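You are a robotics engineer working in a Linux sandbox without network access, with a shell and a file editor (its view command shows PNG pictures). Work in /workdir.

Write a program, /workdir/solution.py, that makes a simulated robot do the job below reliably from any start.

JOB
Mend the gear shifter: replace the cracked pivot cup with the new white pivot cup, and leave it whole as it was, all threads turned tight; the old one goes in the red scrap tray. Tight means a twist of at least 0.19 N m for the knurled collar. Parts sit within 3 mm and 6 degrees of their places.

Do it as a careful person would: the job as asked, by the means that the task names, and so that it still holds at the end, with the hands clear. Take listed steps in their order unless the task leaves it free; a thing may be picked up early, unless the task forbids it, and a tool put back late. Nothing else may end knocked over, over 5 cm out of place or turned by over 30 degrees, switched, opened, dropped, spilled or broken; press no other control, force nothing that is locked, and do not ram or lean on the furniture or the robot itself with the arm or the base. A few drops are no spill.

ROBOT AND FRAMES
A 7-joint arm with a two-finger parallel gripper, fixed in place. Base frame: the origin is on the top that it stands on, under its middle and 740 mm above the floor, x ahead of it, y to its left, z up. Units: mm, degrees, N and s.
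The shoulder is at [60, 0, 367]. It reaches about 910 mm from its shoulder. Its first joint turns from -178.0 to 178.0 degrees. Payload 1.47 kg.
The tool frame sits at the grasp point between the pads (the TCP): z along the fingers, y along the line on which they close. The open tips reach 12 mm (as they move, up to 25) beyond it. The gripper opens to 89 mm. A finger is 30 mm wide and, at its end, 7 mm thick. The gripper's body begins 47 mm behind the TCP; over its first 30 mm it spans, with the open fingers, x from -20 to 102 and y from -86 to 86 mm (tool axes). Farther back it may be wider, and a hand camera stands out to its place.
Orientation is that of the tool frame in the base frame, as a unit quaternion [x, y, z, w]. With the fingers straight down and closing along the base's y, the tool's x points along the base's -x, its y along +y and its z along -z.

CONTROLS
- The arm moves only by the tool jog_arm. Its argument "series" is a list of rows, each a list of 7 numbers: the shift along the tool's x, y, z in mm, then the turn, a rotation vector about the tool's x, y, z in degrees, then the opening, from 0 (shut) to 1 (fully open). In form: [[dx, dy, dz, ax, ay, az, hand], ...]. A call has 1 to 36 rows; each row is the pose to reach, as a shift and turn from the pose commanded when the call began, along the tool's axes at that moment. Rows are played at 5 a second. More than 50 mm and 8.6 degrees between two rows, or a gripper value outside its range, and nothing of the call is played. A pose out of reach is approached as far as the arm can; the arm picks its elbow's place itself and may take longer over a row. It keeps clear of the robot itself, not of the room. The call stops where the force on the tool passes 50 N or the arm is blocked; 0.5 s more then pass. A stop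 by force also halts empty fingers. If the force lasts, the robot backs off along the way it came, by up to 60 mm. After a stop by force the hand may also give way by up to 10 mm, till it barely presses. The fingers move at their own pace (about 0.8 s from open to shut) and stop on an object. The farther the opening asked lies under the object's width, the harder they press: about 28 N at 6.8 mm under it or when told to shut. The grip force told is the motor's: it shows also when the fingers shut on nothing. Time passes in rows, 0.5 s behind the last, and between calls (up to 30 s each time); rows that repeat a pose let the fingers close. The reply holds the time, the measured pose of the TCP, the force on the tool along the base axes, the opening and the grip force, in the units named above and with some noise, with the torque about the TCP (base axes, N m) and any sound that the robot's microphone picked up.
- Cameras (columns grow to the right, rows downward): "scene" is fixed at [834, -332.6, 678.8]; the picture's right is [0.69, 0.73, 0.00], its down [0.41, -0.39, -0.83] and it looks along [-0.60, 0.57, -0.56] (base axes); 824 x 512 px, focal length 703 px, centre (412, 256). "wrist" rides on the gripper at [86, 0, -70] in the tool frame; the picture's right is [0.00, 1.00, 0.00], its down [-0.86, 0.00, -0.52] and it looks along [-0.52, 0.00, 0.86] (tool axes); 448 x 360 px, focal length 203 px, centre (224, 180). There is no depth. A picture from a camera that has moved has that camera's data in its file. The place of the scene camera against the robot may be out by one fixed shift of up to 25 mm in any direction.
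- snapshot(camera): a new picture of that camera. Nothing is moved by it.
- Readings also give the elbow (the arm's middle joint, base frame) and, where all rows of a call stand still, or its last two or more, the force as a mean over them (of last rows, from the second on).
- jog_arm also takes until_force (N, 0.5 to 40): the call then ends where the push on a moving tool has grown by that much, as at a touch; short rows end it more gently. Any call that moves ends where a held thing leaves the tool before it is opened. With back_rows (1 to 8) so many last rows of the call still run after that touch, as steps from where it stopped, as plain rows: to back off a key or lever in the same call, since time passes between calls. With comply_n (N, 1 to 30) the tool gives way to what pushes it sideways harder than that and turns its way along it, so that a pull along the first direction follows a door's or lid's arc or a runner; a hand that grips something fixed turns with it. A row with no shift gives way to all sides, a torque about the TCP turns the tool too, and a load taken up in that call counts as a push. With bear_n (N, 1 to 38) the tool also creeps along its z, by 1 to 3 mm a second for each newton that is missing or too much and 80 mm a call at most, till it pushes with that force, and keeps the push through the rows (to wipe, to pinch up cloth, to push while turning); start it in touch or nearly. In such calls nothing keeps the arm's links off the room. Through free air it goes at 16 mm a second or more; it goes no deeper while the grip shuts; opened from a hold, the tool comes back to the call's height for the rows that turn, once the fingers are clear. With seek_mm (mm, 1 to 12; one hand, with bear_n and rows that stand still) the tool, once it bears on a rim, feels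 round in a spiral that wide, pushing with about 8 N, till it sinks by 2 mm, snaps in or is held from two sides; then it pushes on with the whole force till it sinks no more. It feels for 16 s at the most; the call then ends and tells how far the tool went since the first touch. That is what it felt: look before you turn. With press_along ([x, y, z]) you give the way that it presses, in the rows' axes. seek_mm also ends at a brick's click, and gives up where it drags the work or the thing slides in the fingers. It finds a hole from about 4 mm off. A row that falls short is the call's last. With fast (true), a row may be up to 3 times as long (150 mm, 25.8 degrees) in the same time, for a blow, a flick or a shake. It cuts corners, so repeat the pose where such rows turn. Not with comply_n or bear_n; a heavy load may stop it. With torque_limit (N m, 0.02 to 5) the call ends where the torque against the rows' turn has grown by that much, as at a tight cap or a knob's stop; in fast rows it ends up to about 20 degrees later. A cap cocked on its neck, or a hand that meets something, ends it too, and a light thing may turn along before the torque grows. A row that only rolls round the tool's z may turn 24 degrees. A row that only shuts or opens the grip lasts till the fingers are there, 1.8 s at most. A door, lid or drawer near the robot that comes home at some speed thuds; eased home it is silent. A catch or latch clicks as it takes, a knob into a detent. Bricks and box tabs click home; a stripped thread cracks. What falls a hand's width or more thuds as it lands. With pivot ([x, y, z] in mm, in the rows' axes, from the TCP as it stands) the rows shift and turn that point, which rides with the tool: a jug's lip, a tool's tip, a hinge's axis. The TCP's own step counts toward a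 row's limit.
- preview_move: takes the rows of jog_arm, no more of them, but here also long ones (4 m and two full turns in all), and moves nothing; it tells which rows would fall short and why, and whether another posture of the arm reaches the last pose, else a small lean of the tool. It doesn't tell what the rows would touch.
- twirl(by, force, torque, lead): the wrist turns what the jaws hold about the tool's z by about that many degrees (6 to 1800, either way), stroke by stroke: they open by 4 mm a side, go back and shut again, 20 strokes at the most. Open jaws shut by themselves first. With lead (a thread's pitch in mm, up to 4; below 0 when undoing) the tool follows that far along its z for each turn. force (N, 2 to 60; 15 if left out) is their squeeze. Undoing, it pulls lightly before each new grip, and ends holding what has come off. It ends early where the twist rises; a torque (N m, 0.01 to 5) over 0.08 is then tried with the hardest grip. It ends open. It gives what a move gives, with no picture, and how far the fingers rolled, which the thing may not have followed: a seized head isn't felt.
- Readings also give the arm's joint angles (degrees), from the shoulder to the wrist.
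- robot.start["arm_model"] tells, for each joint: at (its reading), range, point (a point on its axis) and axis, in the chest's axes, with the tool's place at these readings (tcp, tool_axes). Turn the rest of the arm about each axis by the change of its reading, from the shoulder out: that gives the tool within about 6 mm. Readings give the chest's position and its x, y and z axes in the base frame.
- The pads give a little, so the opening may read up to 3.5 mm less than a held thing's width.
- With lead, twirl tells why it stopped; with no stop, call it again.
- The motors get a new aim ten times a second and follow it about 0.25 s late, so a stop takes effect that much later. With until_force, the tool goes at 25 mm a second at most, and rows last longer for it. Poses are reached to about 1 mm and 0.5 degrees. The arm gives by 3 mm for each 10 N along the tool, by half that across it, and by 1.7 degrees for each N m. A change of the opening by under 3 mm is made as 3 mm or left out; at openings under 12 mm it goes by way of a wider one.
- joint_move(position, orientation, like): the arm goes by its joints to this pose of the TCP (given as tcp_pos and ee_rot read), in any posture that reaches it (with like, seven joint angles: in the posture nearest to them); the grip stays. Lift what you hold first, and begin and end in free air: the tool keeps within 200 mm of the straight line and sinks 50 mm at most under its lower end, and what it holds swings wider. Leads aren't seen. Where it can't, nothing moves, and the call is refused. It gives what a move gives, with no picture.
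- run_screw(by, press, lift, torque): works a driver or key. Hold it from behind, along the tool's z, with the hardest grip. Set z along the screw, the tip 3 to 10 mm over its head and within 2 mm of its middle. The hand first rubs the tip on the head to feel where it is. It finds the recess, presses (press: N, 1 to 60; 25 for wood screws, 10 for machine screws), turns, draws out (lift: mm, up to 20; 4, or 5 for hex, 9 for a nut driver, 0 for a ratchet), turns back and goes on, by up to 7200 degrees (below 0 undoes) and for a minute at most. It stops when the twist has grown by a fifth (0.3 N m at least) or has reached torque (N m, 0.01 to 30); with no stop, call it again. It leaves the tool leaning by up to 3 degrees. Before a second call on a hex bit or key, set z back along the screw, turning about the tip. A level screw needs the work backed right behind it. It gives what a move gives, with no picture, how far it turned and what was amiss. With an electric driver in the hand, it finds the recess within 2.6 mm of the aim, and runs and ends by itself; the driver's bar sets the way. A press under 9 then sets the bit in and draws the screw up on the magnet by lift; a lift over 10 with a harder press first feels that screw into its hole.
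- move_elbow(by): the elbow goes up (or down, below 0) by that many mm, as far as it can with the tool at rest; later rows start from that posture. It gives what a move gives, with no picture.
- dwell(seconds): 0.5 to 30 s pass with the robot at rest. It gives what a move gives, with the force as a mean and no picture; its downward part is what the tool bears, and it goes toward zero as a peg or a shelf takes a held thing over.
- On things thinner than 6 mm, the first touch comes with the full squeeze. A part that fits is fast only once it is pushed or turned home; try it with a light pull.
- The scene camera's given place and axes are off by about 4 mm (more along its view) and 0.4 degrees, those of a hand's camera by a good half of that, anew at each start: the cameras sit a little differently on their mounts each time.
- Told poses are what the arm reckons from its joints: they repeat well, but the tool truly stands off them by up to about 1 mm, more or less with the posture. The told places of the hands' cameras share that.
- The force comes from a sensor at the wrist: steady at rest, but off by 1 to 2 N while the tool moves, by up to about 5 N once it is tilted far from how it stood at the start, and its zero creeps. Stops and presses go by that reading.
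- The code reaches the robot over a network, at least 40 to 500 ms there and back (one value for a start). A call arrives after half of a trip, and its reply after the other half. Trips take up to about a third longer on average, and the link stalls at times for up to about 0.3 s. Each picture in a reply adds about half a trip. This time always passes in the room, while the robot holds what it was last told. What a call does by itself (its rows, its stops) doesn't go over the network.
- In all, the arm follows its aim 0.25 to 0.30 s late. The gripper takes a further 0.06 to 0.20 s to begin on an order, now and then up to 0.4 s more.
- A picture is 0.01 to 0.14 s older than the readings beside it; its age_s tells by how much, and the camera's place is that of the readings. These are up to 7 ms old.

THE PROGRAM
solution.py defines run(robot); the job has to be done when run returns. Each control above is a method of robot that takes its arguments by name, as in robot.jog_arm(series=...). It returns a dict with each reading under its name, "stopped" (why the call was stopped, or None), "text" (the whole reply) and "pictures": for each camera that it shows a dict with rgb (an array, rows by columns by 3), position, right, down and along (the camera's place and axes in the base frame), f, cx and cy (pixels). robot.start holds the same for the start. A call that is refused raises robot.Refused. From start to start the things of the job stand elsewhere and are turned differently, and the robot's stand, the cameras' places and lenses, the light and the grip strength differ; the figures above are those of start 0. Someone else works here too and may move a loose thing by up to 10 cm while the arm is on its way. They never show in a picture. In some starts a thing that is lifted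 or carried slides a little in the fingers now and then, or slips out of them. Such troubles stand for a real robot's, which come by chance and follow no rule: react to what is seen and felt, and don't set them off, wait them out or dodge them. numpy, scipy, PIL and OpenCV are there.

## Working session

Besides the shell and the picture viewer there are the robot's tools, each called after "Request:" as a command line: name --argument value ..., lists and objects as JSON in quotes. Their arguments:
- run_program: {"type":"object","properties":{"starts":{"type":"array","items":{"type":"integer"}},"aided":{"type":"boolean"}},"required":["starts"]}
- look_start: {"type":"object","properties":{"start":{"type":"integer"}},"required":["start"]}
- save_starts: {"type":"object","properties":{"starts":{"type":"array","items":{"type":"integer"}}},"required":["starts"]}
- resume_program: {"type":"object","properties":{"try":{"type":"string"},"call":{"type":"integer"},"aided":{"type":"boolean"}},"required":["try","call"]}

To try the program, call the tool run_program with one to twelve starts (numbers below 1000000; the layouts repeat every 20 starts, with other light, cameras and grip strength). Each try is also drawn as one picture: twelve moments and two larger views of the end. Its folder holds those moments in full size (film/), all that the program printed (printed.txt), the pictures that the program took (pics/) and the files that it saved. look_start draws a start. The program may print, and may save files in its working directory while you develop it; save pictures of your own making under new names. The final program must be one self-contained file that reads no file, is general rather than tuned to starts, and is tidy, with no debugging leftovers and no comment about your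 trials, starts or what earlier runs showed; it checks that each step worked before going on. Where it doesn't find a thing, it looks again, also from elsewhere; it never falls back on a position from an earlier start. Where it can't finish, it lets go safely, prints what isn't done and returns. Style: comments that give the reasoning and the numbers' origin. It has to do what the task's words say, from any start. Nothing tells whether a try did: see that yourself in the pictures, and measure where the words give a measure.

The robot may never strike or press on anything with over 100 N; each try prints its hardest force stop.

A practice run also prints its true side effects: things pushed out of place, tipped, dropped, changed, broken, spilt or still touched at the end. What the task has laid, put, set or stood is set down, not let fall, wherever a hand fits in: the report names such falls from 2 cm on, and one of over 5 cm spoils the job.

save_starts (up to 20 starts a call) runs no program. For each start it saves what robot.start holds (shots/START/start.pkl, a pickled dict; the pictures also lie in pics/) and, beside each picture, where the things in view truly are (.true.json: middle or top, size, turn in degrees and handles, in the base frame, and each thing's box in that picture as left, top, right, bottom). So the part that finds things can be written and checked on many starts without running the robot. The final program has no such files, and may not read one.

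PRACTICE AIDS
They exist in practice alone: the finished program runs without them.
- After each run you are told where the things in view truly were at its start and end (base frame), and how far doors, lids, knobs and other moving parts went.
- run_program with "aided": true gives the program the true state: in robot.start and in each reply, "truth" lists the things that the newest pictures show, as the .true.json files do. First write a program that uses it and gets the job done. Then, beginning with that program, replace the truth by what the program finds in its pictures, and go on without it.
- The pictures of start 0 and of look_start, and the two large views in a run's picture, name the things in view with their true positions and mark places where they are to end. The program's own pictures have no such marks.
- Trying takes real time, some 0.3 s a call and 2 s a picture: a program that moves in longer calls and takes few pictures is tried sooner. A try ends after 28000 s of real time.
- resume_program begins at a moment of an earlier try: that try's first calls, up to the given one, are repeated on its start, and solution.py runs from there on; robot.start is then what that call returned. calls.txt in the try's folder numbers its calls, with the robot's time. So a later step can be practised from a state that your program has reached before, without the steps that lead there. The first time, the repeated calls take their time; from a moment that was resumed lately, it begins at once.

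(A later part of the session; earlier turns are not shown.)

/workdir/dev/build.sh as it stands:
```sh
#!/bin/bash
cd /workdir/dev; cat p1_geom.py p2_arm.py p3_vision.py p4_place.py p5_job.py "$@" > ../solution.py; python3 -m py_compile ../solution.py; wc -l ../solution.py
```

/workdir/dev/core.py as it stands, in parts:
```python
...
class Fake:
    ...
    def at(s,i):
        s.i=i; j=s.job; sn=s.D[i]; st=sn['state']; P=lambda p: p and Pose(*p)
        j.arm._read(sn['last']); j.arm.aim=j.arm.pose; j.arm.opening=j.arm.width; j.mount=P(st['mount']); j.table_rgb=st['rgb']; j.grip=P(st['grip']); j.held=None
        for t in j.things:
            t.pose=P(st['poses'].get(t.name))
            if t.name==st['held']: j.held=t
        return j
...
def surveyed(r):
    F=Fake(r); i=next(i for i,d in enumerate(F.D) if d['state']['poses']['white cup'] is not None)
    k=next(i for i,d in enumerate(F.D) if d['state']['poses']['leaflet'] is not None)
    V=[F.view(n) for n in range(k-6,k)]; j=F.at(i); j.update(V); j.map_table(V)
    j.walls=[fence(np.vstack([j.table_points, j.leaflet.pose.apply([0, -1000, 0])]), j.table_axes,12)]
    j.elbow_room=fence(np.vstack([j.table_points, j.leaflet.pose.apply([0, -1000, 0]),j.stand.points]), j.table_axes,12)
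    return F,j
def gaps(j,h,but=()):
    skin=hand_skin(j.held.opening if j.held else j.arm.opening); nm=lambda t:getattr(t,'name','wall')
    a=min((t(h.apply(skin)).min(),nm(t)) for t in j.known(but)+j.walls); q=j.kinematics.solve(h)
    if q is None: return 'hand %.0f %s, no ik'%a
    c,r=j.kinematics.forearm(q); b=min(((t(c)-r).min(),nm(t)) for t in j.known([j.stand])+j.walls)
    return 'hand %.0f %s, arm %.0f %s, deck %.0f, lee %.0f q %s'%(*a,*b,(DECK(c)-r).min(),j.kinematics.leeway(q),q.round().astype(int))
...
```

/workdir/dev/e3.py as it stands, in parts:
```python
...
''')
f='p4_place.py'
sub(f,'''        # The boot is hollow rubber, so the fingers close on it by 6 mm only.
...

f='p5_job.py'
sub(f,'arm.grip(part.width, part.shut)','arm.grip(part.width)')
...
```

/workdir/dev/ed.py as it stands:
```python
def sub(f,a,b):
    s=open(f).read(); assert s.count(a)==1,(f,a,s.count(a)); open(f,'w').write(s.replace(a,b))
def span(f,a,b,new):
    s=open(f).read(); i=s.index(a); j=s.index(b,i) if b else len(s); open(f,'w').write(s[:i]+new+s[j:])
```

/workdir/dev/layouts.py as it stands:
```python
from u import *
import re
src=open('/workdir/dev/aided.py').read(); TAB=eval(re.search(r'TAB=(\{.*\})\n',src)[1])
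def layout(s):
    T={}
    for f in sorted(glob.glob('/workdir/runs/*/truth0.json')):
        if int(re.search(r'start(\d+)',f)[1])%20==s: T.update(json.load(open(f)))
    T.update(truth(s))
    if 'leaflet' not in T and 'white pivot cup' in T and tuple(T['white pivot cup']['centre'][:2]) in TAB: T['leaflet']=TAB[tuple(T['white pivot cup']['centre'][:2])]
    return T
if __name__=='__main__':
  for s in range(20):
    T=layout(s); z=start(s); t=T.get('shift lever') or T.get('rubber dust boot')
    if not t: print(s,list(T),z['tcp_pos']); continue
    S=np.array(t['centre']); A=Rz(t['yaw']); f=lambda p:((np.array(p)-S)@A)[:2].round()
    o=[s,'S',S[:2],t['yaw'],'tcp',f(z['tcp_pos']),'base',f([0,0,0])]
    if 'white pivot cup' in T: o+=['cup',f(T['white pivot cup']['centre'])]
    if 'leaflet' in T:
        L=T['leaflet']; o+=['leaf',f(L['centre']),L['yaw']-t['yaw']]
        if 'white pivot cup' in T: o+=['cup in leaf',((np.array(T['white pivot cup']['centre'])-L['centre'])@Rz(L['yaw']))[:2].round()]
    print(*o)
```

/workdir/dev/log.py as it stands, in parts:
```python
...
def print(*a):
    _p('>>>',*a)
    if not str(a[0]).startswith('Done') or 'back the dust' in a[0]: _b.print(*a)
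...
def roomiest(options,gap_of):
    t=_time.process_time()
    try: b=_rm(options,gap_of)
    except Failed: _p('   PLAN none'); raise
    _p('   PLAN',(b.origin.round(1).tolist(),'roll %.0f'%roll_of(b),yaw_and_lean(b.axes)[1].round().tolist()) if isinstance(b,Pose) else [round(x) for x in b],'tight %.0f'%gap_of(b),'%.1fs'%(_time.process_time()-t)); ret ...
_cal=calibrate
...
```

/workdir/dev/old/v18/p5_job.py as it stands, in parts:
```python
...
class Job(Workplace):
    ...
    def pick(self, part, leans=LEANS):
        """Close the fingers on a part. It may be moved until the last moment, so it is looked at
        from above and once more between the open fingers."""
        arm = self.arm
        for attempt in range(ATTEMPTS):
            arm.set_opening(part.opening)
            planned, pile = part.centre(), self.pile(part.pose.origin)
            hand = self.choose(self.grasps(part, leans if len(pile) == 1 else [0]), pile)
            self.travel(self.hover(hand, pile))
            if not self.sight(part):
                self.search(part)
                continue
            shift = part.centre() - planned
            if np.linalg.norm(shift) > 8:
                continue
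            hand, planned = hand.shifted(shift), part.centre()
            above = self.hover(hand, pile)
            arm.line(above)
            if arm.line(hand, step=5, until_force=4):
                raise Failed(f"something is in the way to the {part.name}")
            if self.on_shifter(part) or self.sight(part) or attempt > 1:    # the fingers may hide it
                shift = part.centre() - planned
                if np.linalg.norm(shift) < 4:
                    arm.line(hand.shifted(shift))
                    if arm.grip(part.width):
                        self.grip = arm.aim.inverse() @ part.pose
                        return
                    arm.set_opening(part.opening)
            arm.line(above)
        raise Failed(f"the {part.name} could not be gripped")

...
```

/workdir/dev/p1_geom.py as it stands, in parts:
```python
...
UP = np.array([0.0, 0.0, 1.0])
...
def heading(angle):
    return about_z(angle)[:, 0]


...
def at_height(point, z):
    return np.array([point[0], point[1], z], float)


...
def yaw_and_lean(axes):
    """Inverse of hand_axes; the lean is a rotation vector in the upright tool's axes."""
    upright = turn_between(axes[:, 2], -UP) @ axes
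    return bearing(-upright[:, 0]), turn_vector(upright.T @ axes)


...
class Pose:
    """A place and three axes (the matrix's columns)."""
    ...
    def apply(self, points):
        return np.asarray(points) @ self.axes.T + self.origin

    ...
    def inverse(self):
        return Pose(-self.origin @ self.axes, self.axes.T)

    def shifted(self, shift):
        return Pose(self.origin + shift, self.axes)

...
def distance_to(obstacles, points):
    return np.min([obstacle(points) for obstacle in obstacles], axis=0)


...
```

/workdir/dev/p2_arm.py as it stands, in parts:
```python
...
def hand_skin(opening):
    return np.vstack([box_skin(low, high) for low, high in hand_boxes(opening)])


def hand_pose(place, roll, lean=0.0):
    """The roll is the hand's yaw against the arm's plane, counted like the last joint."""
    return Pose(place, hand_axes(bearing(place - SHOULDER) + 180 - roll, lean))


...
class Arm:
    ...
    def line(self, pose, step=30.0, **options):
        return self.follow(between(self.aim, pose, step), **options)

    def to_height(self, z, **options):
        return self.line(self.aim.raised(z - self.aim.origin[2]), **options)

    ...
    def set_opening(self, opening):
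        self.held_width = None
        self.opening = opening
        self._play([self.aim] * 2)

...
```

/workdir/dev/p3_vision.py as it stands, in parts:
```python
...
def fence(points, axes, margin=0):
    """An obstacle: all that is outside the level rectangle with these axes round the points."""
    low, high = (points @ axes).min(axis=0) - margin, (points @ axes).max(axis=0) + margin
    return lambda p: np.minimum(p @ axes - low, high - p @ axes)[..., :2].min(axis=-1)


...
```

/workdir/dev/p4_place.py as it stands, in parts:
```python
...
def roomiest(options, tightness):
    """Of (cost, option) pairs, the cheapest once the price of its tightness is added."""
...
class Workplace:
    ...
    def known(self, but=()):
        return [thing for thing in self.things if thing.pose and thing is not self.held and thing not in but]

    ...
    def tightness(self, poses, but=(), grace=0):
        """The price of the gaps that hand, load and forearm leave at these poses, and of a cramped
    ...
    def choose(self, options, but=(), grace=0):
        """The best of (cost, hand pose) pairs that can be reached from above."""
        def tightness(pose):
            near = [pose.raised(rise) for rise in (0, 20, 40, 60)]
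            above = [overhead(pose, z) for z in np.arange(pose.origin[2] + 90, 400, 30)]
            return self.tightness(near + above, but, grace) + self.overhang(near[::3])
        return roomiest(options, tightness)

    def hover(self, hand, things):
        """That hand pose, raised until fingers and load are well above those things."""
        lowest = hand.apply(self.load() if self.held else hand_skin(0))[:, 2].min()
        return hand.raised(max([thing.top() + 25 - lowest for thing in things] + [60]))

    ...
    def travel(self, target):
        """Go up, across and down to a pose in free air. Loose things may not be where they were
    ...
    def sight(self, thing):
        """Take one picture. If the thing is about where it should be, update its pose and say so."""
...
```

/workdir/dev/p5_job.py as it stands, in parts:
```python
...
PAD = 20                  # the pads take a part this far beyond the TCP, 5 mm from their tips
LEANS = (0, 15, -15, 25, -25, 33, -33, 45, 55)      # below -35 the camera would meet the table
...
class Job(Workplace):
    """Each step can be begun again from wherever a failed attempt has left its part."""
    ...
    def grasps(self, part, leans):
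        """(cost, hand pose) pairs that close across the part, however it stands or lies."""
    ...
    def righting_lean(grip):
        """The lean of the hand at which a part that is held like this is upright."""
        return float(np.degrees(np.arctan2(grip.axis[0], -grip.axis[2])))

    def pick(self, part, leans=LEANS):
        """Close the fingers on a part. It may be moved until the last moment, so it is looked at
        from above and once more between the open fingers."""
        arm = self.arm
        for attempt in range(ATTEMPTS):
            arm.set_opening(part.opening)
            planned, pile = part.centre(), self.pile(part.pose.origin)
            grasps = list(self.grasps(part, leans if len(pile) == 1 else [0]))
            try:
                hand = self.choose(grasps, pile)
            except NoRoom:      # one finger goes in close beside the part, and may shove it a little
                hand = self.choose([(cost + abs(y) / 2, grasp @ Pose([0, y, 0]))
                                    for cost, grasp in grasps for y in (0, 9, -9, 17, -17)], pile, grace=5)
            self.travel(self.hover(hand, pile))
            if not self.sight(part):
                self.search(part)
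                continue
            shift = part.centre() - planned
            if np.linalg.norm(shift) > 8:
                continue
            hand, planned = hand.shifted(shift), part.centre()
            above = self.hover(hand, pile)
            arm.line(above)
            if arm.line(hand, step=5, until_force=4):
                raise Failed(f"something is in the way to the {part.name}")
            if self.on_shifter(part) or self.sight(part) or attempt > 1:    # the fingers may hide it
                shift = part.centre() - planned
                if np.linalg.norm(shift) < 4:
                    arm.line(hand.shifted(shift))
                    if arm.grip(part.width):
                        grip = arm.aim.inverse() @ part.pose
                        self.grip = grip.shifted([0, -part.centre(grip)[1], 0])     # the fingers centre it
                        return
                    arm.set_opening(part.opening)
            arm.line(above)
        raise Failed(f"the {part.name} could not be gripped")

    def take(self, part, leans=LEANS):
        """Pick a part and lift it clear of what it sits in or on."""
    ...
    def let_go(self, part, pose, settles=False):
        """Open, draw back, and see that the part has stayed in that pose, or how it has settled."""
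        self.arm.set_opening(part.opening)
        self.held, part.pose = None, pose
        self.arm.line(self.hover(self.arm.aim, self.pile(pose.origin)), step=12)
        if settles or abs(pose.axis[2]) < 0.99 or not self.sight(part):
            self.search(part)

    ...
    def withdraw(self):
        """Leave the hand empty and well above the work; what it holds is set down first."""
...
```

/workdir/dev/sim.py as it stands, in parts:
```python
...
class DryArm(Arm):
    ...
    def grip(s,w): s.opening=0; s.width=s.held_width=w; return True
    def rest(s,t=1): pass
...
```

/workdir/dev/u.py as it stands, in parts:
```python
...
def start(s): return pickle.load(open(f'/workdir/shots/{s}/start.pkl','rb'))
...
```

```bash
cd /workdir/dev && cat > t23.py <<'E'
from core import *
for r,i,n in (('019_start101',42,'new_cup'),('019_start111',73,'boot'),('018_start114',24,'old_cup')):
  F,j=surveyed(r); j=F.at(i); part=getattr(j,n); G=list(j.grasps(part,LEANS)); print(r)
  for op in (part.opening,):
    j.arm.opening=op; sk=hand_skin(op)
    for y in (0,9,17,22):
      for x in (0,8):
        o=[(distance_to(j.known([part])+j.walls,(h@Pose([sx*x,sy*y,0])).apply(sk)).min(),c,h@Pose([sx*x,sy*y,0])) for c,h in G for sx in (1,-1) for sy in (1,-1)]
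        m,c,h=max(o,key=lambda a:a[0]); d=distance_to(j.known([part]),h.apply(sk)); print(op,y,x,'%.0f cost %.0f'%(m,c),'lean %.0f'%yaw_and_lean(h.axes)[1][1],sk[d.argmin()],gaps(j,h,[part]))
E
python3 t23.py
```

```text
019_start101
51 0 0 -10 cost 116 lean 15 [-16.  -43.5   5.6] hand -10 collar, arm 61 lever, deck 426, lee 66 q [  4  54   0  84  -7  56 161]
51 0 8 -10 cost 96 lean 25 [-16.  -43.5   5.6] hand -10 collar, arm 64 lever, deck 432, lee 59 q [  5  62   0  69  -9  72 162]
51 9 0 -10 cost 116 lean 15 [-16.  -43.5   5.6] hand -10 collar, arm 53 lever, deck 425, lee 63 q [  4  54   0  85  -7  55 161]
51 9 8 -8 cost 116 lean 15 [-16.  -43.5   5.6] hand -8 collar, arm 53 lever, deck 424, lee 63 q [  4  52   0  87  -7  54 161]
51 17 0 -5 cost 124 lean 45 [15.  33.5 23.6] hand -5 collar, no ik
51 17 8 -3 cost 96 lean 33 [15.  33.5 23.6] hand -3 collar, arm 66 dust boot, deck 326, lee 17 q [   3   42    0  114  118   15 -139]
51 22 0 -1 cost 96 lean 33 [15.  33.5 23.6] hand -1 collar, arm 70 dust boot, deck 331, lee 18 q [   4   42    0  114  117   14 -138]
51 22 8 0 cost 96 lean 33 [16.  43.5  5.6] hand 0 collar, arm 66 dust boot, deck 323, lee 16 q [   4   42    0  115  119   15 -140]
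019_start111
74 0 0 -8 cost 284 lean -33 [-15.   -45.    18.74] hand -8 lever holder, arm 96 dust boot, deck 370, lee 90 q [-49  64   0  67   8  82  12]
74 0 8 -11 cost 284 lean -33 [-15.   -45.    18.74] hand -11 lever holder, arm 97 dust boot, deck 368, lee 90 q [-49  66   0  63   8  83  12]
74 9 0 -8 cost 284 lean -33 [-15.   -45.    18.74] hand -8 lever holder, arm 96 dust boot, deck 370, lee 90 q [-49  63   0  68   8  81  11]
74 9 8 -7 cost 284 lean -33 [-15.   -45.    18.74] hand -7 lever holder, arm 98 dust boot, deck 367, lee 90 q [-50  65   0  64   7  83  11]
74 17 0 -2 cost 284 lean -33 [-15.   -45.    18.74] hand -2 lever holder, arm 97 dust boot, deck 369, lee 90 q [-50  63   0  69   7  81  10]
74 17 8 1 cost 284 lean -33 [-15.   -45.    18.74] hand 1 lever holder, arm 98 dust boot, deck 367, lee 90 q [-50  65   0  65   7  82  10]
74 22 0 2 cost 207 lean 0 [-16.   -55.     0.74] hand 2 lever holder, arm 92 dust boot, deck 282, lee 90 q [-47  38   0 116   0  25  17]
74 22 8 3 cost 265 lean -25 [-16.   -55.     0.74] hand 3 lever holder, arm 96 dust boot, deck 368, lee 90 q [-50  56   0  81   6  68  10]
018_start114
51 0 0 1 cost 24 lean 25 [-16.   25.5   5.6] hand 1 scrap tray, arm 11 wall, deck 85, lee 65 q [ 55  20  -2 151 -62  27 161]
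51 0 8 5 cost 24 lean 25 [-16.   25.5   5.6] hand 5 scrap tray, arm 18 wall, deck 90, lee 64 q [ 53  19  -2 152 -63  27 160]
51 9 0 5 cost 38 lean 55 [15.  33.5 23.6] hand 5 scrap tray, arm 16 wall, deck 172, lee 3 q [ 55  47   0 110 -14  77 173]
51 9 8 5 cost 38 lean 55 [15.  33.5 23.6] hand 5 scrap tray, arm 13 wall, deck 175, lee 2 q [ 56  49   0 108 -14  77 174]
51 17 0 5 cost 38 lean 55 [15.  33.5 23.6] hand 5 scrap tray, arm 8 wall, deck 167, lee 1 q [ 56  47   0 111 -13  77 174]
51 17 8 7 cost 20 lean 15 [-16.  -43.5   5.6] hand 7 scrap tray, arm 51 leaflet, deck 95, lee 44 q [ 43  16  -5 157 -82  13 152]
51 22 0 5 cost 22 lean 33 [16.  43.5  5.6] hand 5 leaflet, no ik
51 22 8 7 cost 20 lean 15 [-16.  -43.5   5.6] hand 7 scrap tray, arm 54 leaflet, deck 93, lee 43 q [ 43  16  -5 157 -83  13 154]
```

```bash
cd /workdir/dev && cat > e8.py <<'E'
from ed import *
P,J='p4_place.py','p5_job.py'
span(J,'''            grasps = list(self.grasps(part, leans if''','''            self.travel(self.hover(hand, pile))
            if not self.sight(part):''','''            try:
                hand = self.choose(self.grasps(part, leans if len(pile) == 1 else [0]), pile)
            except NoRoom:
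                if len(pile) > 1 or leans is not LEANS:
                    raise
                self.drag_clear(part)
                continue
''')
sub(J,'''                        grip = arm.aim.inverse() @ part.pose
                        self.grip = grip.shifted([0, -part.centre(grip)[1], 0])     # the fingers centre it
''','''                        self.grip = arm.aim.inverse() @ part.pose
''')
sub(J,'''    def pick(self, part, leans=LEANS):
''','''    def drag_clear(self, part):
        """A part has rolled against something. Any grip will do to slide it toward the open."""
        arm, centre, obstacles = self.arm, part.centre(), self.known([part]) + [self.table_edge]
        arm.set_opening(part.opening + 6)
        hands = [(abs(lean) / 3, hand_pose(at_height(centre, max(centre[2], 16)), roll, lean) @ Pose([0, 0, -PAD]))
                 for roll in ROLLS for lean in LEANS[:5]]
        hand = self.choose(hands, [part], grace=5)      # the solids are ample, and the hand goes by feel
        ways = [np.outer([15, 35, 55], heading(angle)) for angle in range(0, 360, 15)]
        way = roomiest([(-distance_to(obstacles, centre + way).sum(), way) for way in ways],
                       lambda way: self.tightness([hand.shifted(shift) for shift in way], [part], grace=5))
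        self.travel(self.hover(hand, [part]))
        arm.line(hand, step=5, until_force=4)
        arm.set_opening(0.0)
        arm.line(arm.aim.shifted(way[-1] + 2 * UP), step=5, until_force=6)
        arm.to_height(28, step=2.5, until_force=4)
        self.let_go(part, part.pose.shifted(arm.aim.origin - hand.origin), settles=True)

    def pick(self, part, leans=LEANS):
''')
E
python3 e8.py; cat > t23.py <<'E'
exec(open('sim.py').read().split("for s in map(int")[0])
for r,i,n in (('019_start101',42,'new_cup'),('019_start111',73,'boot'),('018_start114',24,'old_cup')):
    F,j=surveyed(r); j=F.at(i); part=getattr(j,n); j.arm=DryArm(j); j.sight=lambda t:True; j.search=lambda t:print('  at',t.centre()); t=time.time(); print(r,part.centre())
    j.take(part); print('lean %.0f right %.0f'%(yaw_and_lean(j.arm.aim.axes)[1][1],j.righting_lean(j.grip)),time.time()-t)
E
V=1 python3 t23.py 2>&1 | tail -5; python3 t23.py
```

```text
              ^^^^^^^^^^^^
    if not os.path.exists(f):
    ^^^^^^^^^^^^^^^^^^^^^^^^^
  File "<string>", line 23, in roomiest
TypeError: type numpy.ndarray doesn't define __round__ method
019_start101 [616.71   6.02  16.03]
  at [577.82 -32.87   8.  ]
lean -25 right 65 2.802493095397949
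019_start111 [ 431.04 -364.14   20.81]
  at [ 392.15 -403.03    8.  ]
lean 15 right -106 2.5117850303649902
018_start114 [281.  202.1  14.5]
  at [266.77 148.98   7.18]
lean 0 right -0 17.6999568939209
```

```bash
cd /workdir/dev && sed -i 's/else \[round(x) for x in b\]/else np.round(b).tolist()/' log.py sim.py && cat > mkres.py <<'E'
# usage: mkres.py RUN SNAP "code"   (resume at the call of snap SNAP-1; poses as at snap SNAP)
from core import *
import base64,zlib
r,i=sys.argv[1],int(sys.argv[2]); F,j=surveyed(r); st=F.D[i]['state']
S={k:v for k,v in F.start.items() if k!='truth'}; S['pictures']={'wrist':{k:v for k,v in S['pictures']['wrist'].items() if k!='rgb'}}
hull=j.table_points[cv2.convexHull(j.table_points[:,:2].astype(np.float32),returnPoints=False)[:,0]]
blob=base64.b64encode(zlib.compress(pickle.dumps((S,st,j.bare,hull,j.table_axes)))).decode()
open('res.py','w').write('''
import base64,zlib
def _run(L):
    S,st,bare,tp,ta=_pk.loads(zlib.decompress(base64.b64decode("%s")))
    L.start=S; j=Job(L); P=lambda p: p and Pose(*p)
    j.arm.rest(.5); j.arm.aim=j.arm.pose; j.arm.opening=j.arm.width
    j.mount=P(st['mount']); j.table_rgb=st['rgb']; j.bare,j.table_points,j.table_axes=bare,tp,ta; j.table_edge=fence(tp,ta)
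    for t in j.things: t.pose=P(st['poses'].get(t.name))
    rd=j.leaflet.pose.apply([0,-1000,0]); j.walls=[fence(np.vstack([tp,rd]),ta,12)]; j.elbow_room=fence(np.vstack([tp,rd,j.stand.points]),ta,12)
    %s
    j.withdraw()
'''%(blob,sys.argv[3])); print('resume at call',F.D[i-1]['n'])
E
python3 mkres.py 019_start101 42 "j.persist(j.install,j.new_cup)" && ./build.sh log.py res.py
```

```text
resume at call 247
1777 ../solution.py
```

Request:
resume_program --try "019_start101" --call 247 --aided true

```text
start 101: the program ran to its end; ended at 500 s after 0 calls; force stops 0; side effects: none; picture: runs/020_start101/film.png
truly, at the start (base frame, mm): white pivot cup middle [471.0, 189.0, 15.0], turned 19.0 degrees; shift lever middle [330.0, 90.0, 102.0], turned 0.0 degrees; rubber dust boot middle [330.0, 90.0, 121.0], turned 0.0 degrees; knurled collar middle [330.0, 90.0, 94.0], turned 0.0 degrees; scrap top [10.0, 360.0, 4.0], turned 0.0 degrees; leaflet middle [458.0, 348.0, 133.0], turned 5.0 degrees; red scrap tray middle [10.0, 360.0, 15.0], turned 0.0 degrees
truly, at the end (base frame, mm): white pivot cup middle [616.0, 6.0, 15.0], turned 117.0 degrees; shift lever middle [600.0, 110.0, 68.0], turned -7.0 degrees; blue seat ring middle [600.0, 110.0, 67.0], turned -7.0 degrees; rubber dust boot middle [518.0, -11.0, 21.0], turned -19.0 degrees; knurled collar middle [659.0, -11.0, 18.0], turned 77.0 degrees; lever holder middle [600.0, 110.0, 20.0], turned 0.0 degrees; leaflet middle [458.0, 348.0, 133.0], turned 5.0 degrees
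Traceback (most recent call last):
  File "solution.py", line 1763, in run
    try: _run(L)
         ~~~~^^^
  File "solution.py", line 1771, in _run
    L.start=S; j=Job(L); P=lambda p: p and Pose(*p)
                 ~~~^^^
  File "solution.py", line 1747, in _init
    def _init(s,r): _J[0]=s; _ini(s,r); s.rng=np.random.default_rng(int(r.start['pictures']['wrist']['rgb'].sum())); s.dropped=set()
                                                                        ~~~~~~~~~~~~~~~~~~~~~~~~~~~~^^^^^^^
KeyError: 'rgb'

cpu 0 snaps 0
```

```bash
cd /workdir/dev && python3 mkres.py 019_start111 73 "j.persist(j.install,j.boot)" && ./build.sh log.py res.py
```

```text
resume at call 473
1777 ../solution.py
```

Request:
resume_program --try "019_start111" --call 473 --aided true

```text
start 111: the program ran to its end; ended at 888 s after 0 calls; force stops 0; side effects: none; picture: runs/021_start111/film.png
truly, at the start (base frame, mm): white pivot cup middle [386.0, -110.0, 15.0], turned 7.0 degrees; shift lever middle [262.0, -134.0, 102.0], turned -45.0 degrees; rubber dust boot middle [262.0, -134.0, 121.0], turned -45.0 degrees; knurled collar middle [262.0, -134.0, 94.0], turned -45.0 degrees; scrap top [226.0, 283.0, 4.0], turned -45.0 degrees; leaflet middle [554.0, -14.0, 133.0], turned -54.0 degrees; lever holder middle [467.0, -311.0, 20.0], turned -45.0 degrees
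truly, at the end (base frame, mm): rubber dust boot middle [430.0, -364.0, 20.0], turned -165.0 degrees; knurled collar middle [262.0, -134.0, 94.0], turned 12.0 degrees; lever holder middle [467.0, -311.0, 20.0], turned -45.0 degrees; leaflet middle [554.0, -14.0, 133.0], turned -54.0 degrees
Traceback (most recent call last):
  File "solution.py", line 1763, in run
    try: _run(L)
         ~~~~^^^
  File "solution.py", line 1771, in _run
    L.start=S; j=Job(L); P=lambda p: p and Pose(*p)
                 ~~~^^^
  File "solution.py", line 1747, in _init
    def _init(s,r): _J[0]=s; _ini(s,r); s.rng=np.random.default_rng(int(r.start['pictures']['wrist']['rgb'].sum())); s.dropped=set()
                                                                        ~~~~~~~~~~~~~~~~~~~~~~~~~~~~^^^^^^^
KeyError: 'rgb'

cpu 0 snaps 0
```

```bash
cd /workdir/dev && sed -i "s/^hull=/S['pictures']['wrist']['rgb']=np.zeros(1); hull=/" mkres.py && python3 mkres.py 019_start111 73 "j.persist(j.install,j.boot)" && ./build.sh log.py res.py
```

```text
resume at call 473
1777 ../solution.py
```

Request:
resume_program --try "019_start111" --call 473 --aided true

```text
start 111: the program ran to its end; ended at 1093 s after 110 calls; force stops 0; side effects: none; picture: runs/022_start111/film.png
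truly, at the start (base frame, mm): white pivot cup middle [386.0, -110.0, 15.0], turned 7.0 degrees; shift lever middle [262.0, -134.0, 102.0], turned -45.0 degrees; rubber dust boot middle [262.0, -134.0, 121.0], turned -45.0 degrees; knurled collar middle [262.0, -134.0, 94.0], turned -45.0 degrees; scrap top [226.0, 283.0, 4.0], turned -45.0 degrees; leaflet middle [554.0, -14.0, 133.0], turned -54.0 degrees; lever holder middle [467.0, -311.0, 20.0], turned -45.0 degrees
truly, at the end (base frame, mm): shift lever middle [262.0, -135.0, 102.0], turned -47.0 degrees; rubber dust boot middle [262.0, -134.0, 121.0], turned 85.0 degrees; knurled collar middle [262.0, -134.0, 94.0], turned 12.0 degrees; cracked pivot cup middle [227.0, 285.0, 19.0], turned 48.0 degrees; scrap top [226.0, 283.0, 4.0], turned -45.0 degrees; leaflet middle [554.0, -14.0, 133.0], turned -54.0 degrees; lever holder middle [467.0, -311.0, 20.0], turned -45.0 degrees
cpu 13 snaps 19
```

```bash
cd /workdir/dev && python3 mkres.py 019_start101 42 "j.persist(j.install,j.new_cup)" && ./build.sh log.py res.py
```

```text
resume at call 247
1777 ../solution.py
```

Request:
resume_program --try "019_start101" --call 247 --aided true

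```text
start 101: the program ran to its end; ended at 664 s after 85 calls; force stops 0; side effects: none; picture: runs/023_start101/film.png
truly, at the start (base frame, mm): white pivot cup middle [471.0, 189.0, 15.0], turned 19.0 degrees; shift lever middle [330.0, 90.0, 102.0], turned 0.0 degrees; rubber dust boot middle [330.0, 90.0, 121.0], turned 0.0 degrees; knurled collar middle [330.0, 90.0, 94.0], turned 0.0 degrees; scrap top [10.0, 360.0, 4.0], turned 0.0 degrees; leaflet middle [458.0, 348.0, 133.0], turned 5.0 degrees; red scrap tray middle [10.0, 360.0, 15.0], turned 0.0 degrees
truly, at the end (base frame, mm): white pivot cup middle [330.0, 90.0, 81.0], turned 174.0 degrees; shift lever middle [600.0, 110.0, 68.0], turned -7.0 degrees; blue seat ring middle [600.0, 110.0, 67.0], turned -7.0 degrees; rubber dust boot middle [518.0, -11.0, 21.0], turned -19.0 degrees; cracked pivot cup middle [9.0, 362.0, 19.0], turned 79.0 degrees; scrap top [10.0, 360.0, 4.0], turned 0.0 degrees; leaflet middle [458.0, 348.0, 133.0], turned 5.0 degrees; lever holder middle [600.0, 110.0, 20.0], turned 0.0 degrees
cpu 17 snaps 11
```

```bash
cd /workdir/dev && mkdir -p old/v23 && cp p*.py old/v23/ && ./build.sh log.py
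```

```text
1766 ../solution.py
```

Request:
run_program --starts '[160,161,162,163,164,165,166,167,168,169,170,171]'

```text
start 160: the program ran to its end; ended at 510 s after 258 calls; force stops 0; side effects: none; picture: runs/024_start160/film.png
truly, at the start (base frame, mm): white pivot cup middle [530.0, 184.0, 15.0], turned -166.0 degrees; shift lever middle [380.0, 90.0, 102.0], turned 0.0 degrees; rubber dust boot middle [380.0, 90.0, 121.0], turned 0.0 degrees; knurled collar middle [380.0, 90.0, 94.0], turned 0.0 degrees; scrap top [60.0, 360.0, 4.0], turned 0.0 degrees; leaflet middle [381.0, 419.0, 133.0], turned -1.0 degrees
truly, at the end (base frame, mm): shift lever middle [380.0, 90.0, 102.0], turned 0.0 degrees; rubber dust boot middle [380.0, 90.0, 121.0], turned -2.0 degrees; knurled collar middle [380.0, 90.0, 94.0], turned -132.0 degrees; cracked pivot cup middle [59.0, 364.0, 19.0], turned 73.0 degrees; scrap top [60.0, 360.0, 4.0], turned 0.0 degrees; leaflet middle [381.0, 419.0, 133.0], turned -1.0 degrees; lever holder middle [650.0, 110.0, 20.0], turned 0.0 degrees
Done: put back the dust boot.
cpu 19 snaps 35

start 161: the program ran to its end; ended at 582 s after 261 calls; force stops 0; side effects: none; picture: runs/024_start161/film.png
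truly, at the start (base frame, mm): white pivot cup middle [471.0, 189.0, 15.0], turned 19.0 degrees; shift lever middle [330.0, 90.0, 102.0], turned 0.0 degrees; rubber dust boot middle [330.0, 90.0, 121.0], turned 0.0 degrees; knurled collar middle [330.0, 90.0, 94.0], turned 0.0 degrees; scrap top [10.0, 360.0, 4.0], turned 0.0 degrees; leaflet middle [458.0, 348.0, 133.0], turned 5.0 degrees; red scrap tray middle [10.0, 360.0, 15.0], turned 0.0 degrees
truly, at the end (base frame, mm): shift lever middle [330.0, 90.0, 102.0], turned 0.0 degrees; rubber dust boot middle [330.0, 90.0, 121.0], turned 2.0 degrees; knurled collar middle [330.0, 90.0, 94.0], turned -129.0 degrees; cracked pivot cup middle [9.0, 360.0, 19.0], turned 79.0 degrees; scrap top [10.0, 360.0, 4.0], turned 0.0 degrees; leaflet middle [458.0, 348.0, 133.0], turned 5.0 degrees; lever holder middle [600.0, 110.0, 20.0], turned 0.0 degrees
Done: put back the dust boot.
cpu 21 snaps 35

start 162: the program ran to its end; ended at 499 s after 261 calls; force stops 0; side effects: none; picture: runs/024_start162/film.png
truly, at the start (base frame, mm): white pivot cup middle [541.0, 140.0, 15.0], turned 7.0 degrees; shift lever middle [380.0, 40.0, 102.0], turned 0.0 degrees; rubber dust boot middle [380.0, 40.0, 121.0], turned 0.0 degrees; knurled collar middle [380.0, 40.0, 94.0], turned 0.0 degrees; scrap top [60.0, 310.0, 4.0], turned 0.0 degrees; leaflet middle [420.0, 420.0, 133.0], turned -2.0 degrees; lever holder middle [650.0, 60.0, 20.0], turned 0.0 degrees
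truly, at the end (base frame, mm): shift lever middle [380.0, 40.0, 102.0], turned 0.0 degrees; rubber dust boot middle [381.0, 40.0, 121.0], turned 1.0 degrees; knurled collar middle [380.0, 40.0, 94.0], turned -132.0 degrees; cracked pivot cup middle [59.0, 313.0, 19.0], turned 82.0 degrees; scrap top [60.0, 310.0, 4.0], turned 0.0 degrees; lever holder middle [650.0, 60.0, 20.0], turned 0.0 degrees; leaflet middle [420.0, 420.0, 133.0], turned -2.0 degrees
Done: put back the dust boot.
cpu 21 snaps 35

start 163: the program ran to its end; ended at 520 s after 261 calls; force stops 0; side effects: none; picture: runs/024_start163/film.png
truly, at the start (base frame, mm): white pivot cup middle [670.0, -259.0, 15.0], turned 41.0 degrees; shift lever middle [262.0, -134.0, 102.0], turned -45.0 degrees; rubber dust boot middle [262.0, -134.0, 121.0], turned -45.0 degrees; knurled collar middle [262.0, -134.0, 94.0], turned -45.0 degrees; scrap top [226.0, 283.0, 4.0], turned -45.0 degrees; leaflet middle [510.0, 3.0, 133.0], turned -49.0 degrees
truly, at the end (base frame, mm): shift lever middle [261.0, -134.0, 102.0], turned -45.0 degrees; rubber dust boot middle [261.0, -135.0, 121.0], turned -48.0 degrees; knurled collar middle [262.0, -134.0, 94.0], turned -176.0 degrees; cracked pivot cup middle [243.0, 267.0, 19.0], turned -45.0 degrees; scrap top [226.0, 283.0, 4.0], turned -45.0 degrees; leaflet middle [510.0, 3.0, 133.0], turned -49.0 degrees; lever holder middle [467.0, -311.0, 20.0], turned -45.0 degrees
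Done: put back the dust boot.
cpu 28 snaps 35

start 164: the program ran to its end; ended at 521 s after 258 calls; force stops 0; side effects: none; picture: runs/024_start164/film.png
truly, at the start (base frame, mm): white pivot cup middle [205.0, -513.0, 15.0], turned 29.0 degrees; shift lever middle [-10.0, -380.0, 102.0], turned -90.0 degrees; rubber dust boot middle [-10.0, -380.0, 121.0], turned -90.0 degrees; knurled collar middle [-10.0, -380.0, 94.0], turned -90.0 degrees; scrap top [260.0, -60.0, 4.0], turned -90.0 degrees; leaflet middle [366.0, -404.0, 133.0], turned -93.0 degrees; red scrap tray middle [260.0, -60.0, 15.0], turned -90.0 degrees
truly, at the end (base frame, mm): shift lever middle [-10.0, -380.0, 102.0], turned -90.0 degrees; rubber dust boot middle [-10.0, -380.0, 121.0], turned -90.0 degrees; knurled collar middle [-10.0, -380.0, 94.0], turned 136.0 degrees; cracked pivot cup middle [277.0, -81.0, 19.0], turned 19.0 degrees; scrap top [260.0, -60.0, 4.0], turned -90.0 degrees; leaflet middle [366.0, -404.0, 133.0], turned -93.0 degrees
Done: put back the dust boot.
cpu 26 snaps 35

start 165: the program ran to its end; ended at 687 s after 279 calls; force stops 0; side effects: none; picture: runs/024_start165/film.png
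truly, at the start (base frame, mm): white pivot cup middle [330.0, 108.0, 15.0], turned 102.0 degrees; shift lever middle [470.0, 210.0, 102.0], turned 180.0 degrees; rubber dust boot middle [470.0, 210.0, 121.0], turned 180.0 degrees; knurled collar middle [470.0, 210.0, 94.0], turned 180.0 degrees; scrap top [790.0, -60.0, 4.0], turned 180.0 degrees; leaflet middle [457.0, -132.0, 133.0], turned -168.0 degrees
truly, at the end (base frame, mm): shift lever middle [471.0, 210.0, 102.0], turned 179.0 degrees; rubber dust boot middle [470.0, 210.0, 121.0], turned 178.0 degrees; knurled collar middle [470.0, 210.0, 94.0], turned 50.0 degrees; cracked pivot cup middle [769.0, -59.0, 19.0], turned 148.0 degrees; scrap top [790.0, -60.0, 4.0], turned 180.0 degrees; lever holder middle [200.0, 190.0, 20.0], turned 180.0 degrees; leaflet middle [457.0, -132.0, 133.0], turned -168.0 degrees
Done: put back the dust boot.
cpu 31 snaps 44

start 166: the program ran to its end; ended at 518 s after 254 calls; force stops 0; side effects: none; picture: runs/024_start166/film.png
truly, at the start (base frame, mm): white pivot cup middle [137.0, -495.0, 15.0], turned 123.0 degrees; shift lever middle [-10.0, -380.0, 102.0], turned -90.0 degrees; rubber dust boot middle [-10.0, -380.0, 121.0], turned -90.0 degrees; knurled collar middle [-10.0, -380.0, 94.0], turned -90.0 degrees; scrap top [260.0, -60.0, 4.0], turned -90.0 degrees; leaflet middle [312.0, -489.0, 133.0], turned -89.0 degrees; lever holder middle [10.0, -650.0, 20.0], turned -90.0 degrees
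truly, at the end (base frame, mm): shift lever middle [-10.0, -380.0, 102.0], turned -90.0 degrees; rubber dust boot middle [-10.0, -381.0, 121.0], turned -91.0 degrees; knurled collar middle [-10.0, -380.0, 94.0], turned 136.0 degrees; cracked pivot cup middle [278.0, -81.0, 19.0], turned 18.0 degrees; scrap top [260.0, -60.0, 4.0], turned -90.0 degrees; lever holder middle [10.0, -650.0, 20.0], turned -90.0 degrees; leaflet middle [312.0, -489.0, 133.0], turned -89.0 degrees
Done: put back the dust boot.
cpu 27 snaps 35

start 167: the program ran to its end; ended at 677 s after 340 calls; force stops 0; side effects: none; picture: runs/024_start167/film.png
truly, at the start (base frame, mm): white pivot cup middle [227.0, -255.0, 15.0], turned 160.0 degrees; shift lever middle [470.0, 110.0, 102.0], turned 180.0 degrees; rubber dust boot middle [470.0, 110.0, 121.0], turned 180.0 degrees; knurled collar middle [470.0, 110.0, 94.0], turned 180.0 degrees; scrap top [790.0, -160.0, 4.0], turned 180.0 degrees; lever holder middle [200.0, 90.0, 20.0], turned 180.0 degrees; leaflet middle [486.0, -268.0, 133.0], turned -178.0 degrees
truly, at the end (base frame, mm): shift lever middle [470.0, 110.0, 102.0], turned -179.0 degrees; rubber dust boot middle [470.0, 110.0, 121.0], turned 180.0 degrees; knurled collar middle [470.0, 110.0, 94.0], turned 45.0 degrees; cracked pivot cup middle [791.0, -160.0, 19.0], turned -43.0 degrees; scrap top [790.0, -160.0, 4.0], turned 180.0 degrees; lever holder middle [200.0, 90.0, 20.0], turned 180.0 degrees; leaflet middle [486.0, -268.0, 133.0], turned -178.0 degrees
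Done: put back the dust boot.
cpu 44 snaps 45

start 168: the program ran to its end; ended at 499 s after 255 calls; force stops 0; side effects: none; picture: runs/024_start168/film.png
truly, at the start (base frame, mm): white pivot cup middle [91.0, -697.0, 15.0], turned -178.0 degrees; shift lever middle [-10.0, -380.0, 102.0], turned -90.0 degrees; rubber dust boot middle [-10.0, -380.0, 121.0], turned -90.0 degrees; knurled collar middle [-10.0, -380.0, 94.0], turned -90.0 degrees; lever holder middle [10.0, -650.0, 20.0], turned -90.0 degrees
truly, at the end (base frame, mm): shift lever middle [-10.0, -380.0, 102.0], turned -90.0 degrees; rubber dust boot middle [-10.0, -380.0, 121.0], turned -91.0 degrees; knurled collar middle [-10.0, -380.0, 94.0], turned 135.0 degrees; scrap top [260.0, -60.0, 4.0], turned -90.0 degrees; lever holder middle [10.0, -650.0, 20.0], turned -90.0 degrees; leaflet middle [337.0, -400.0, 133.0], turned -99.0 degrees
Done: put back the dust boot.
cpu 28 snaps 35

start 169: the program ran to its end; ended at 605 s after 255 calls; force stops 0; side effects: none; picture: runs/024_start169/film.png
truly, at the start (base frame, mm): white pivot cup middle [606.0, 166.0, 15.0], turned 135.0 degrees; shift lever middle [330.0, 40.0, 102.0], turned 0.0 degrees; rubber dust boot middle [330.0, 40.0, 121.0], turned 0.0 degrees; knurled collar middle [330.0, 40.0, 94.0], turned 0.0 degrees; scrap top [10.0, 310.0, 4.0], turned 0.0 degrees; leaflet middle [338.0, 416.0, 133.0], turned 0.0 degrees; lever holder middle [600.0, 60.0, 20.0], turned 0.0 degrees
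truly, at the end (base frame, mm): shift lever middle [330.0, 40.0, 102.0], turned 0.0 degrees; rubber dust boot middle [330.0, 40.0, 121.0], turned 1.0 degrees; knurled collar middle [330.0, 40.0, 94.0], turned -132.0 degrees; cracked pivot cup middle [9.0, 311.0, 19.0], turned 90.0 degrees; scrap top [10.0, 310.0, 4.0], turned 0.0 degrees; lever holder middle [600.0, 60.0, 20.0], turned 0.0 degrees; leaflet middle [338.0, 416.0, 133.0], turned 0.0 degrees
Done: put back the dust boot.
cpu 43 snaps 35

start 170: the program ran to its end; ended at 540 s after 283 calls; force stops 0; side effects: none; picture: runs/024_start170/film.png
truly, at the start (base frame, mm): white pivot cup middle [426.0, -86.0, 15.0], turned -161.0 degrees; shift lever middle [262.0, -134.0, 102.0], turned -45.0 degrees; rubber dust boot middle [262.0, -134.0, 121.0], turned -45.0 degrees; knurled collar middle [262.0, -134.0, 94.0], turned -45.0 degrees; scrap top [226.0, 283.0, 4.0], turned -45.0 degrees; lever holder middle [467.0, -311.0, 20.0], turned -45.0 degrees; leaflet middle [527.0, 68.0, 133.0], turned -50.0 degrees
truly, at the end (base frame, mm): shift lever middle [262.0, -135.0, 102.0], turned -45.0 degrees; rubber dust boot middle [262.0, -134.0, 121.0], turned -47.0 degrees; knurled collar middle [262.0, -134.0, 94.0], turned -176.0 degrees; cracked pivot cup middle [245.0, 264.0, 19.0], turned -16.0 degrees; scrap top [226.0, 283.0, 4.0], turned -45.0 degrees; leaflet middle [527.0, 68.0, 133.0], turned -50.0 degrees; lever holder middle [467.0, -311.0, 20.0], turned -45.0 degrees
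Done: put back the dust boot.
cpu 35 snaps 43

start 171: the program ran to its end; ended at 529 s after 255 calls; force stops 0; side effects: none; picture: runs/024_start171/film.png
truly, at the start (base frame, mm): white pivot cup middle [386.0, -110.0, 15.0], turned 7.0 degrees; shift lever middle [262.0, -134.0, 102.0], turned -45.0 degrees; rubber dust boot middle [262.0, -134.0, 121.0], turned -45.0 degrees; knurled collar middle [262.0, -134.0, 94.0], turned -45.0 degrees; scrap top [226.0, 283.0, 4.0], turned -45.0 degrees; lever holder middle [467.0, -311.0, 20.0], turned -45.0 degrees
truly, at the end (base frame, mm): shift lever middle [261.0, -134.0, 102.0], turned -45.0 degrees; rubber dust boot middle [262.0, -134.0, 121.0], turned -47.0 degrees; knurled collar middle [262.0, -134.0, 94.0], turned -174.0 degrees; cracked pivot cup middle [228.0, 285.0, 19.0], turned 48.0 degrees; scrap top [226.0, 283.0, 4.0], turned -45.0 degrees; leaflet middle [554.0, -14.0, 133.0], turned -54.0 degrees; lever holder middle [467.0, -311.0, 20.0], turned -45.0 degrees
Done: put back the dust boot.
cpu 22 snaps 35
```

```bash
cd /workdir/dev; python3 sum.py 024 | cut -c1-200; grep -l -E "leant on|hardest" ../runs/024*/log.txt
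```

```text
024_start160 steps 9 Tz 0.32 F 7 gaps | seek5
024_start161 steps 9 Tz 0.31 F 6 gaps | seek5
024_start162 steps 9 Tz 0.33 F 7 gaps | seek5
024_start163 steps 9 Tz 0.35 F 4 gaps |
024_start164 steps 9 Tz 0.33 F 3 gaps 4:21 |
024_start165 steps 9 Tz 0.31 F 8 gaps | search5:white cup seek5
024_start166 steps 9 Tz 0.31 F 3 gaps 4:23 |
024_start167 steps 9 Tz 0.31 F 4 gaps | search3:lever [5 D it found no way there; nothing moved]
024_start168 steps 9 Tz 0.31 F 3 gaps 4:22 |
024_start169 steps 9 Tz 0.31 F 5 gaps 0:62 1:29 2:26 2:41 3:16 3:27 3:45 6:16 6:45 7:41 8:28 |
024_start170 steps 9 Tz 0.31 F 4 gaps | search5:white cup
024_start171 steps 9 Tz 0.32 F 7 gaps | seek5
('cal', 0, 0) 36 med 0.86 [(0.72, 'start160'), (0.79, 'start170'), (0.8, 'start170')]
('collar', 1, 2) 24 med 0.74 [(0.65, 'start160'), (0.65, 'start163'), (0.65, 'start170')]
('collar', 1, 3) 1 med 0.69 [(0.69, 'start167')]
('collar', 1, 7) 36 med 0.73 [(0.61, 'start160'), (0.66, 'start170'), (0.67, 'start163')]
('cracked cup', 1, 4) 27 med 0.68 [(0.57, 'start170'), (0.58, 'start163'), (0.58, 'start167')]
('dust boot', 1, 1) 24 med 0.85 [(0.79, 'start160'), (0.81, 'start169'), (0.82, 'start167')]
('dust boot', 1, 8) 36 med 0.83 [(0.64, 'start160'), (0.71, 'start165'), (0.74, 'start170')]
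('leaflet', 6, 0) 12 med 0.85 [(0.77, 'start167'), (0.78, 'start162'), (0.78, 'start164')]
('lever', 1, 3) 23 med 0.66 [(0.54, 'start160'), (0.58, 'start170'), (0.59, 'start168')]
('lever', 1, 6) 36 med 0.67 [(0.54, 'start160'), (0.57, 'start160'), (0.57, 'start170')]
('lever holder', 1, 3) 11 med 0.83 [(0.78, 'start165'), (0.81, 'start166'), (0.82, 'start160')]
('lever holder', 6, 0) 12 med 0.8 [(0.66, 'start167'), (0.76, 'start165'), (0.77, 'start164')]
('scrap tray', 1, 4) 12 med 0.79 [(0.65, 'start170'), (0.73, 'start165'), (0.73, 'start167')]
('scrap tray', 6, 0) 12 med 0.81 [(0.78, 'start160'), (0.78, 'start164'), (0.78, 'start166')]
('seat ring', 3, 3) 1 med 0.72 [(0.72, 'start167')]
('shifter', 3, 0) 12 med 0.75 [(0.59, 'start170'), (0.63, 'start160'), (0.63, 'start167')]
('shifter', 6, 0) 12 med 0.83 [(0.77, 'start170'), (0.79, 'start167'), (0.82, 'start160')]
('white cup', 1, 5) 46 med 0.75 [(-0.0, 'start170'), (0.02, 'start165'), (0.06, 'start165')]
('white cup', 3, 5) 4 med 0.77 [(0.51, 'start165'), (0.77, 'start170'), (0.77, 'start170')]
('white cup', 6, 0) 12 med 0.68 [(0.61, 'start161'), (0.61, 'start167'), (0.64, 'start162')]
```

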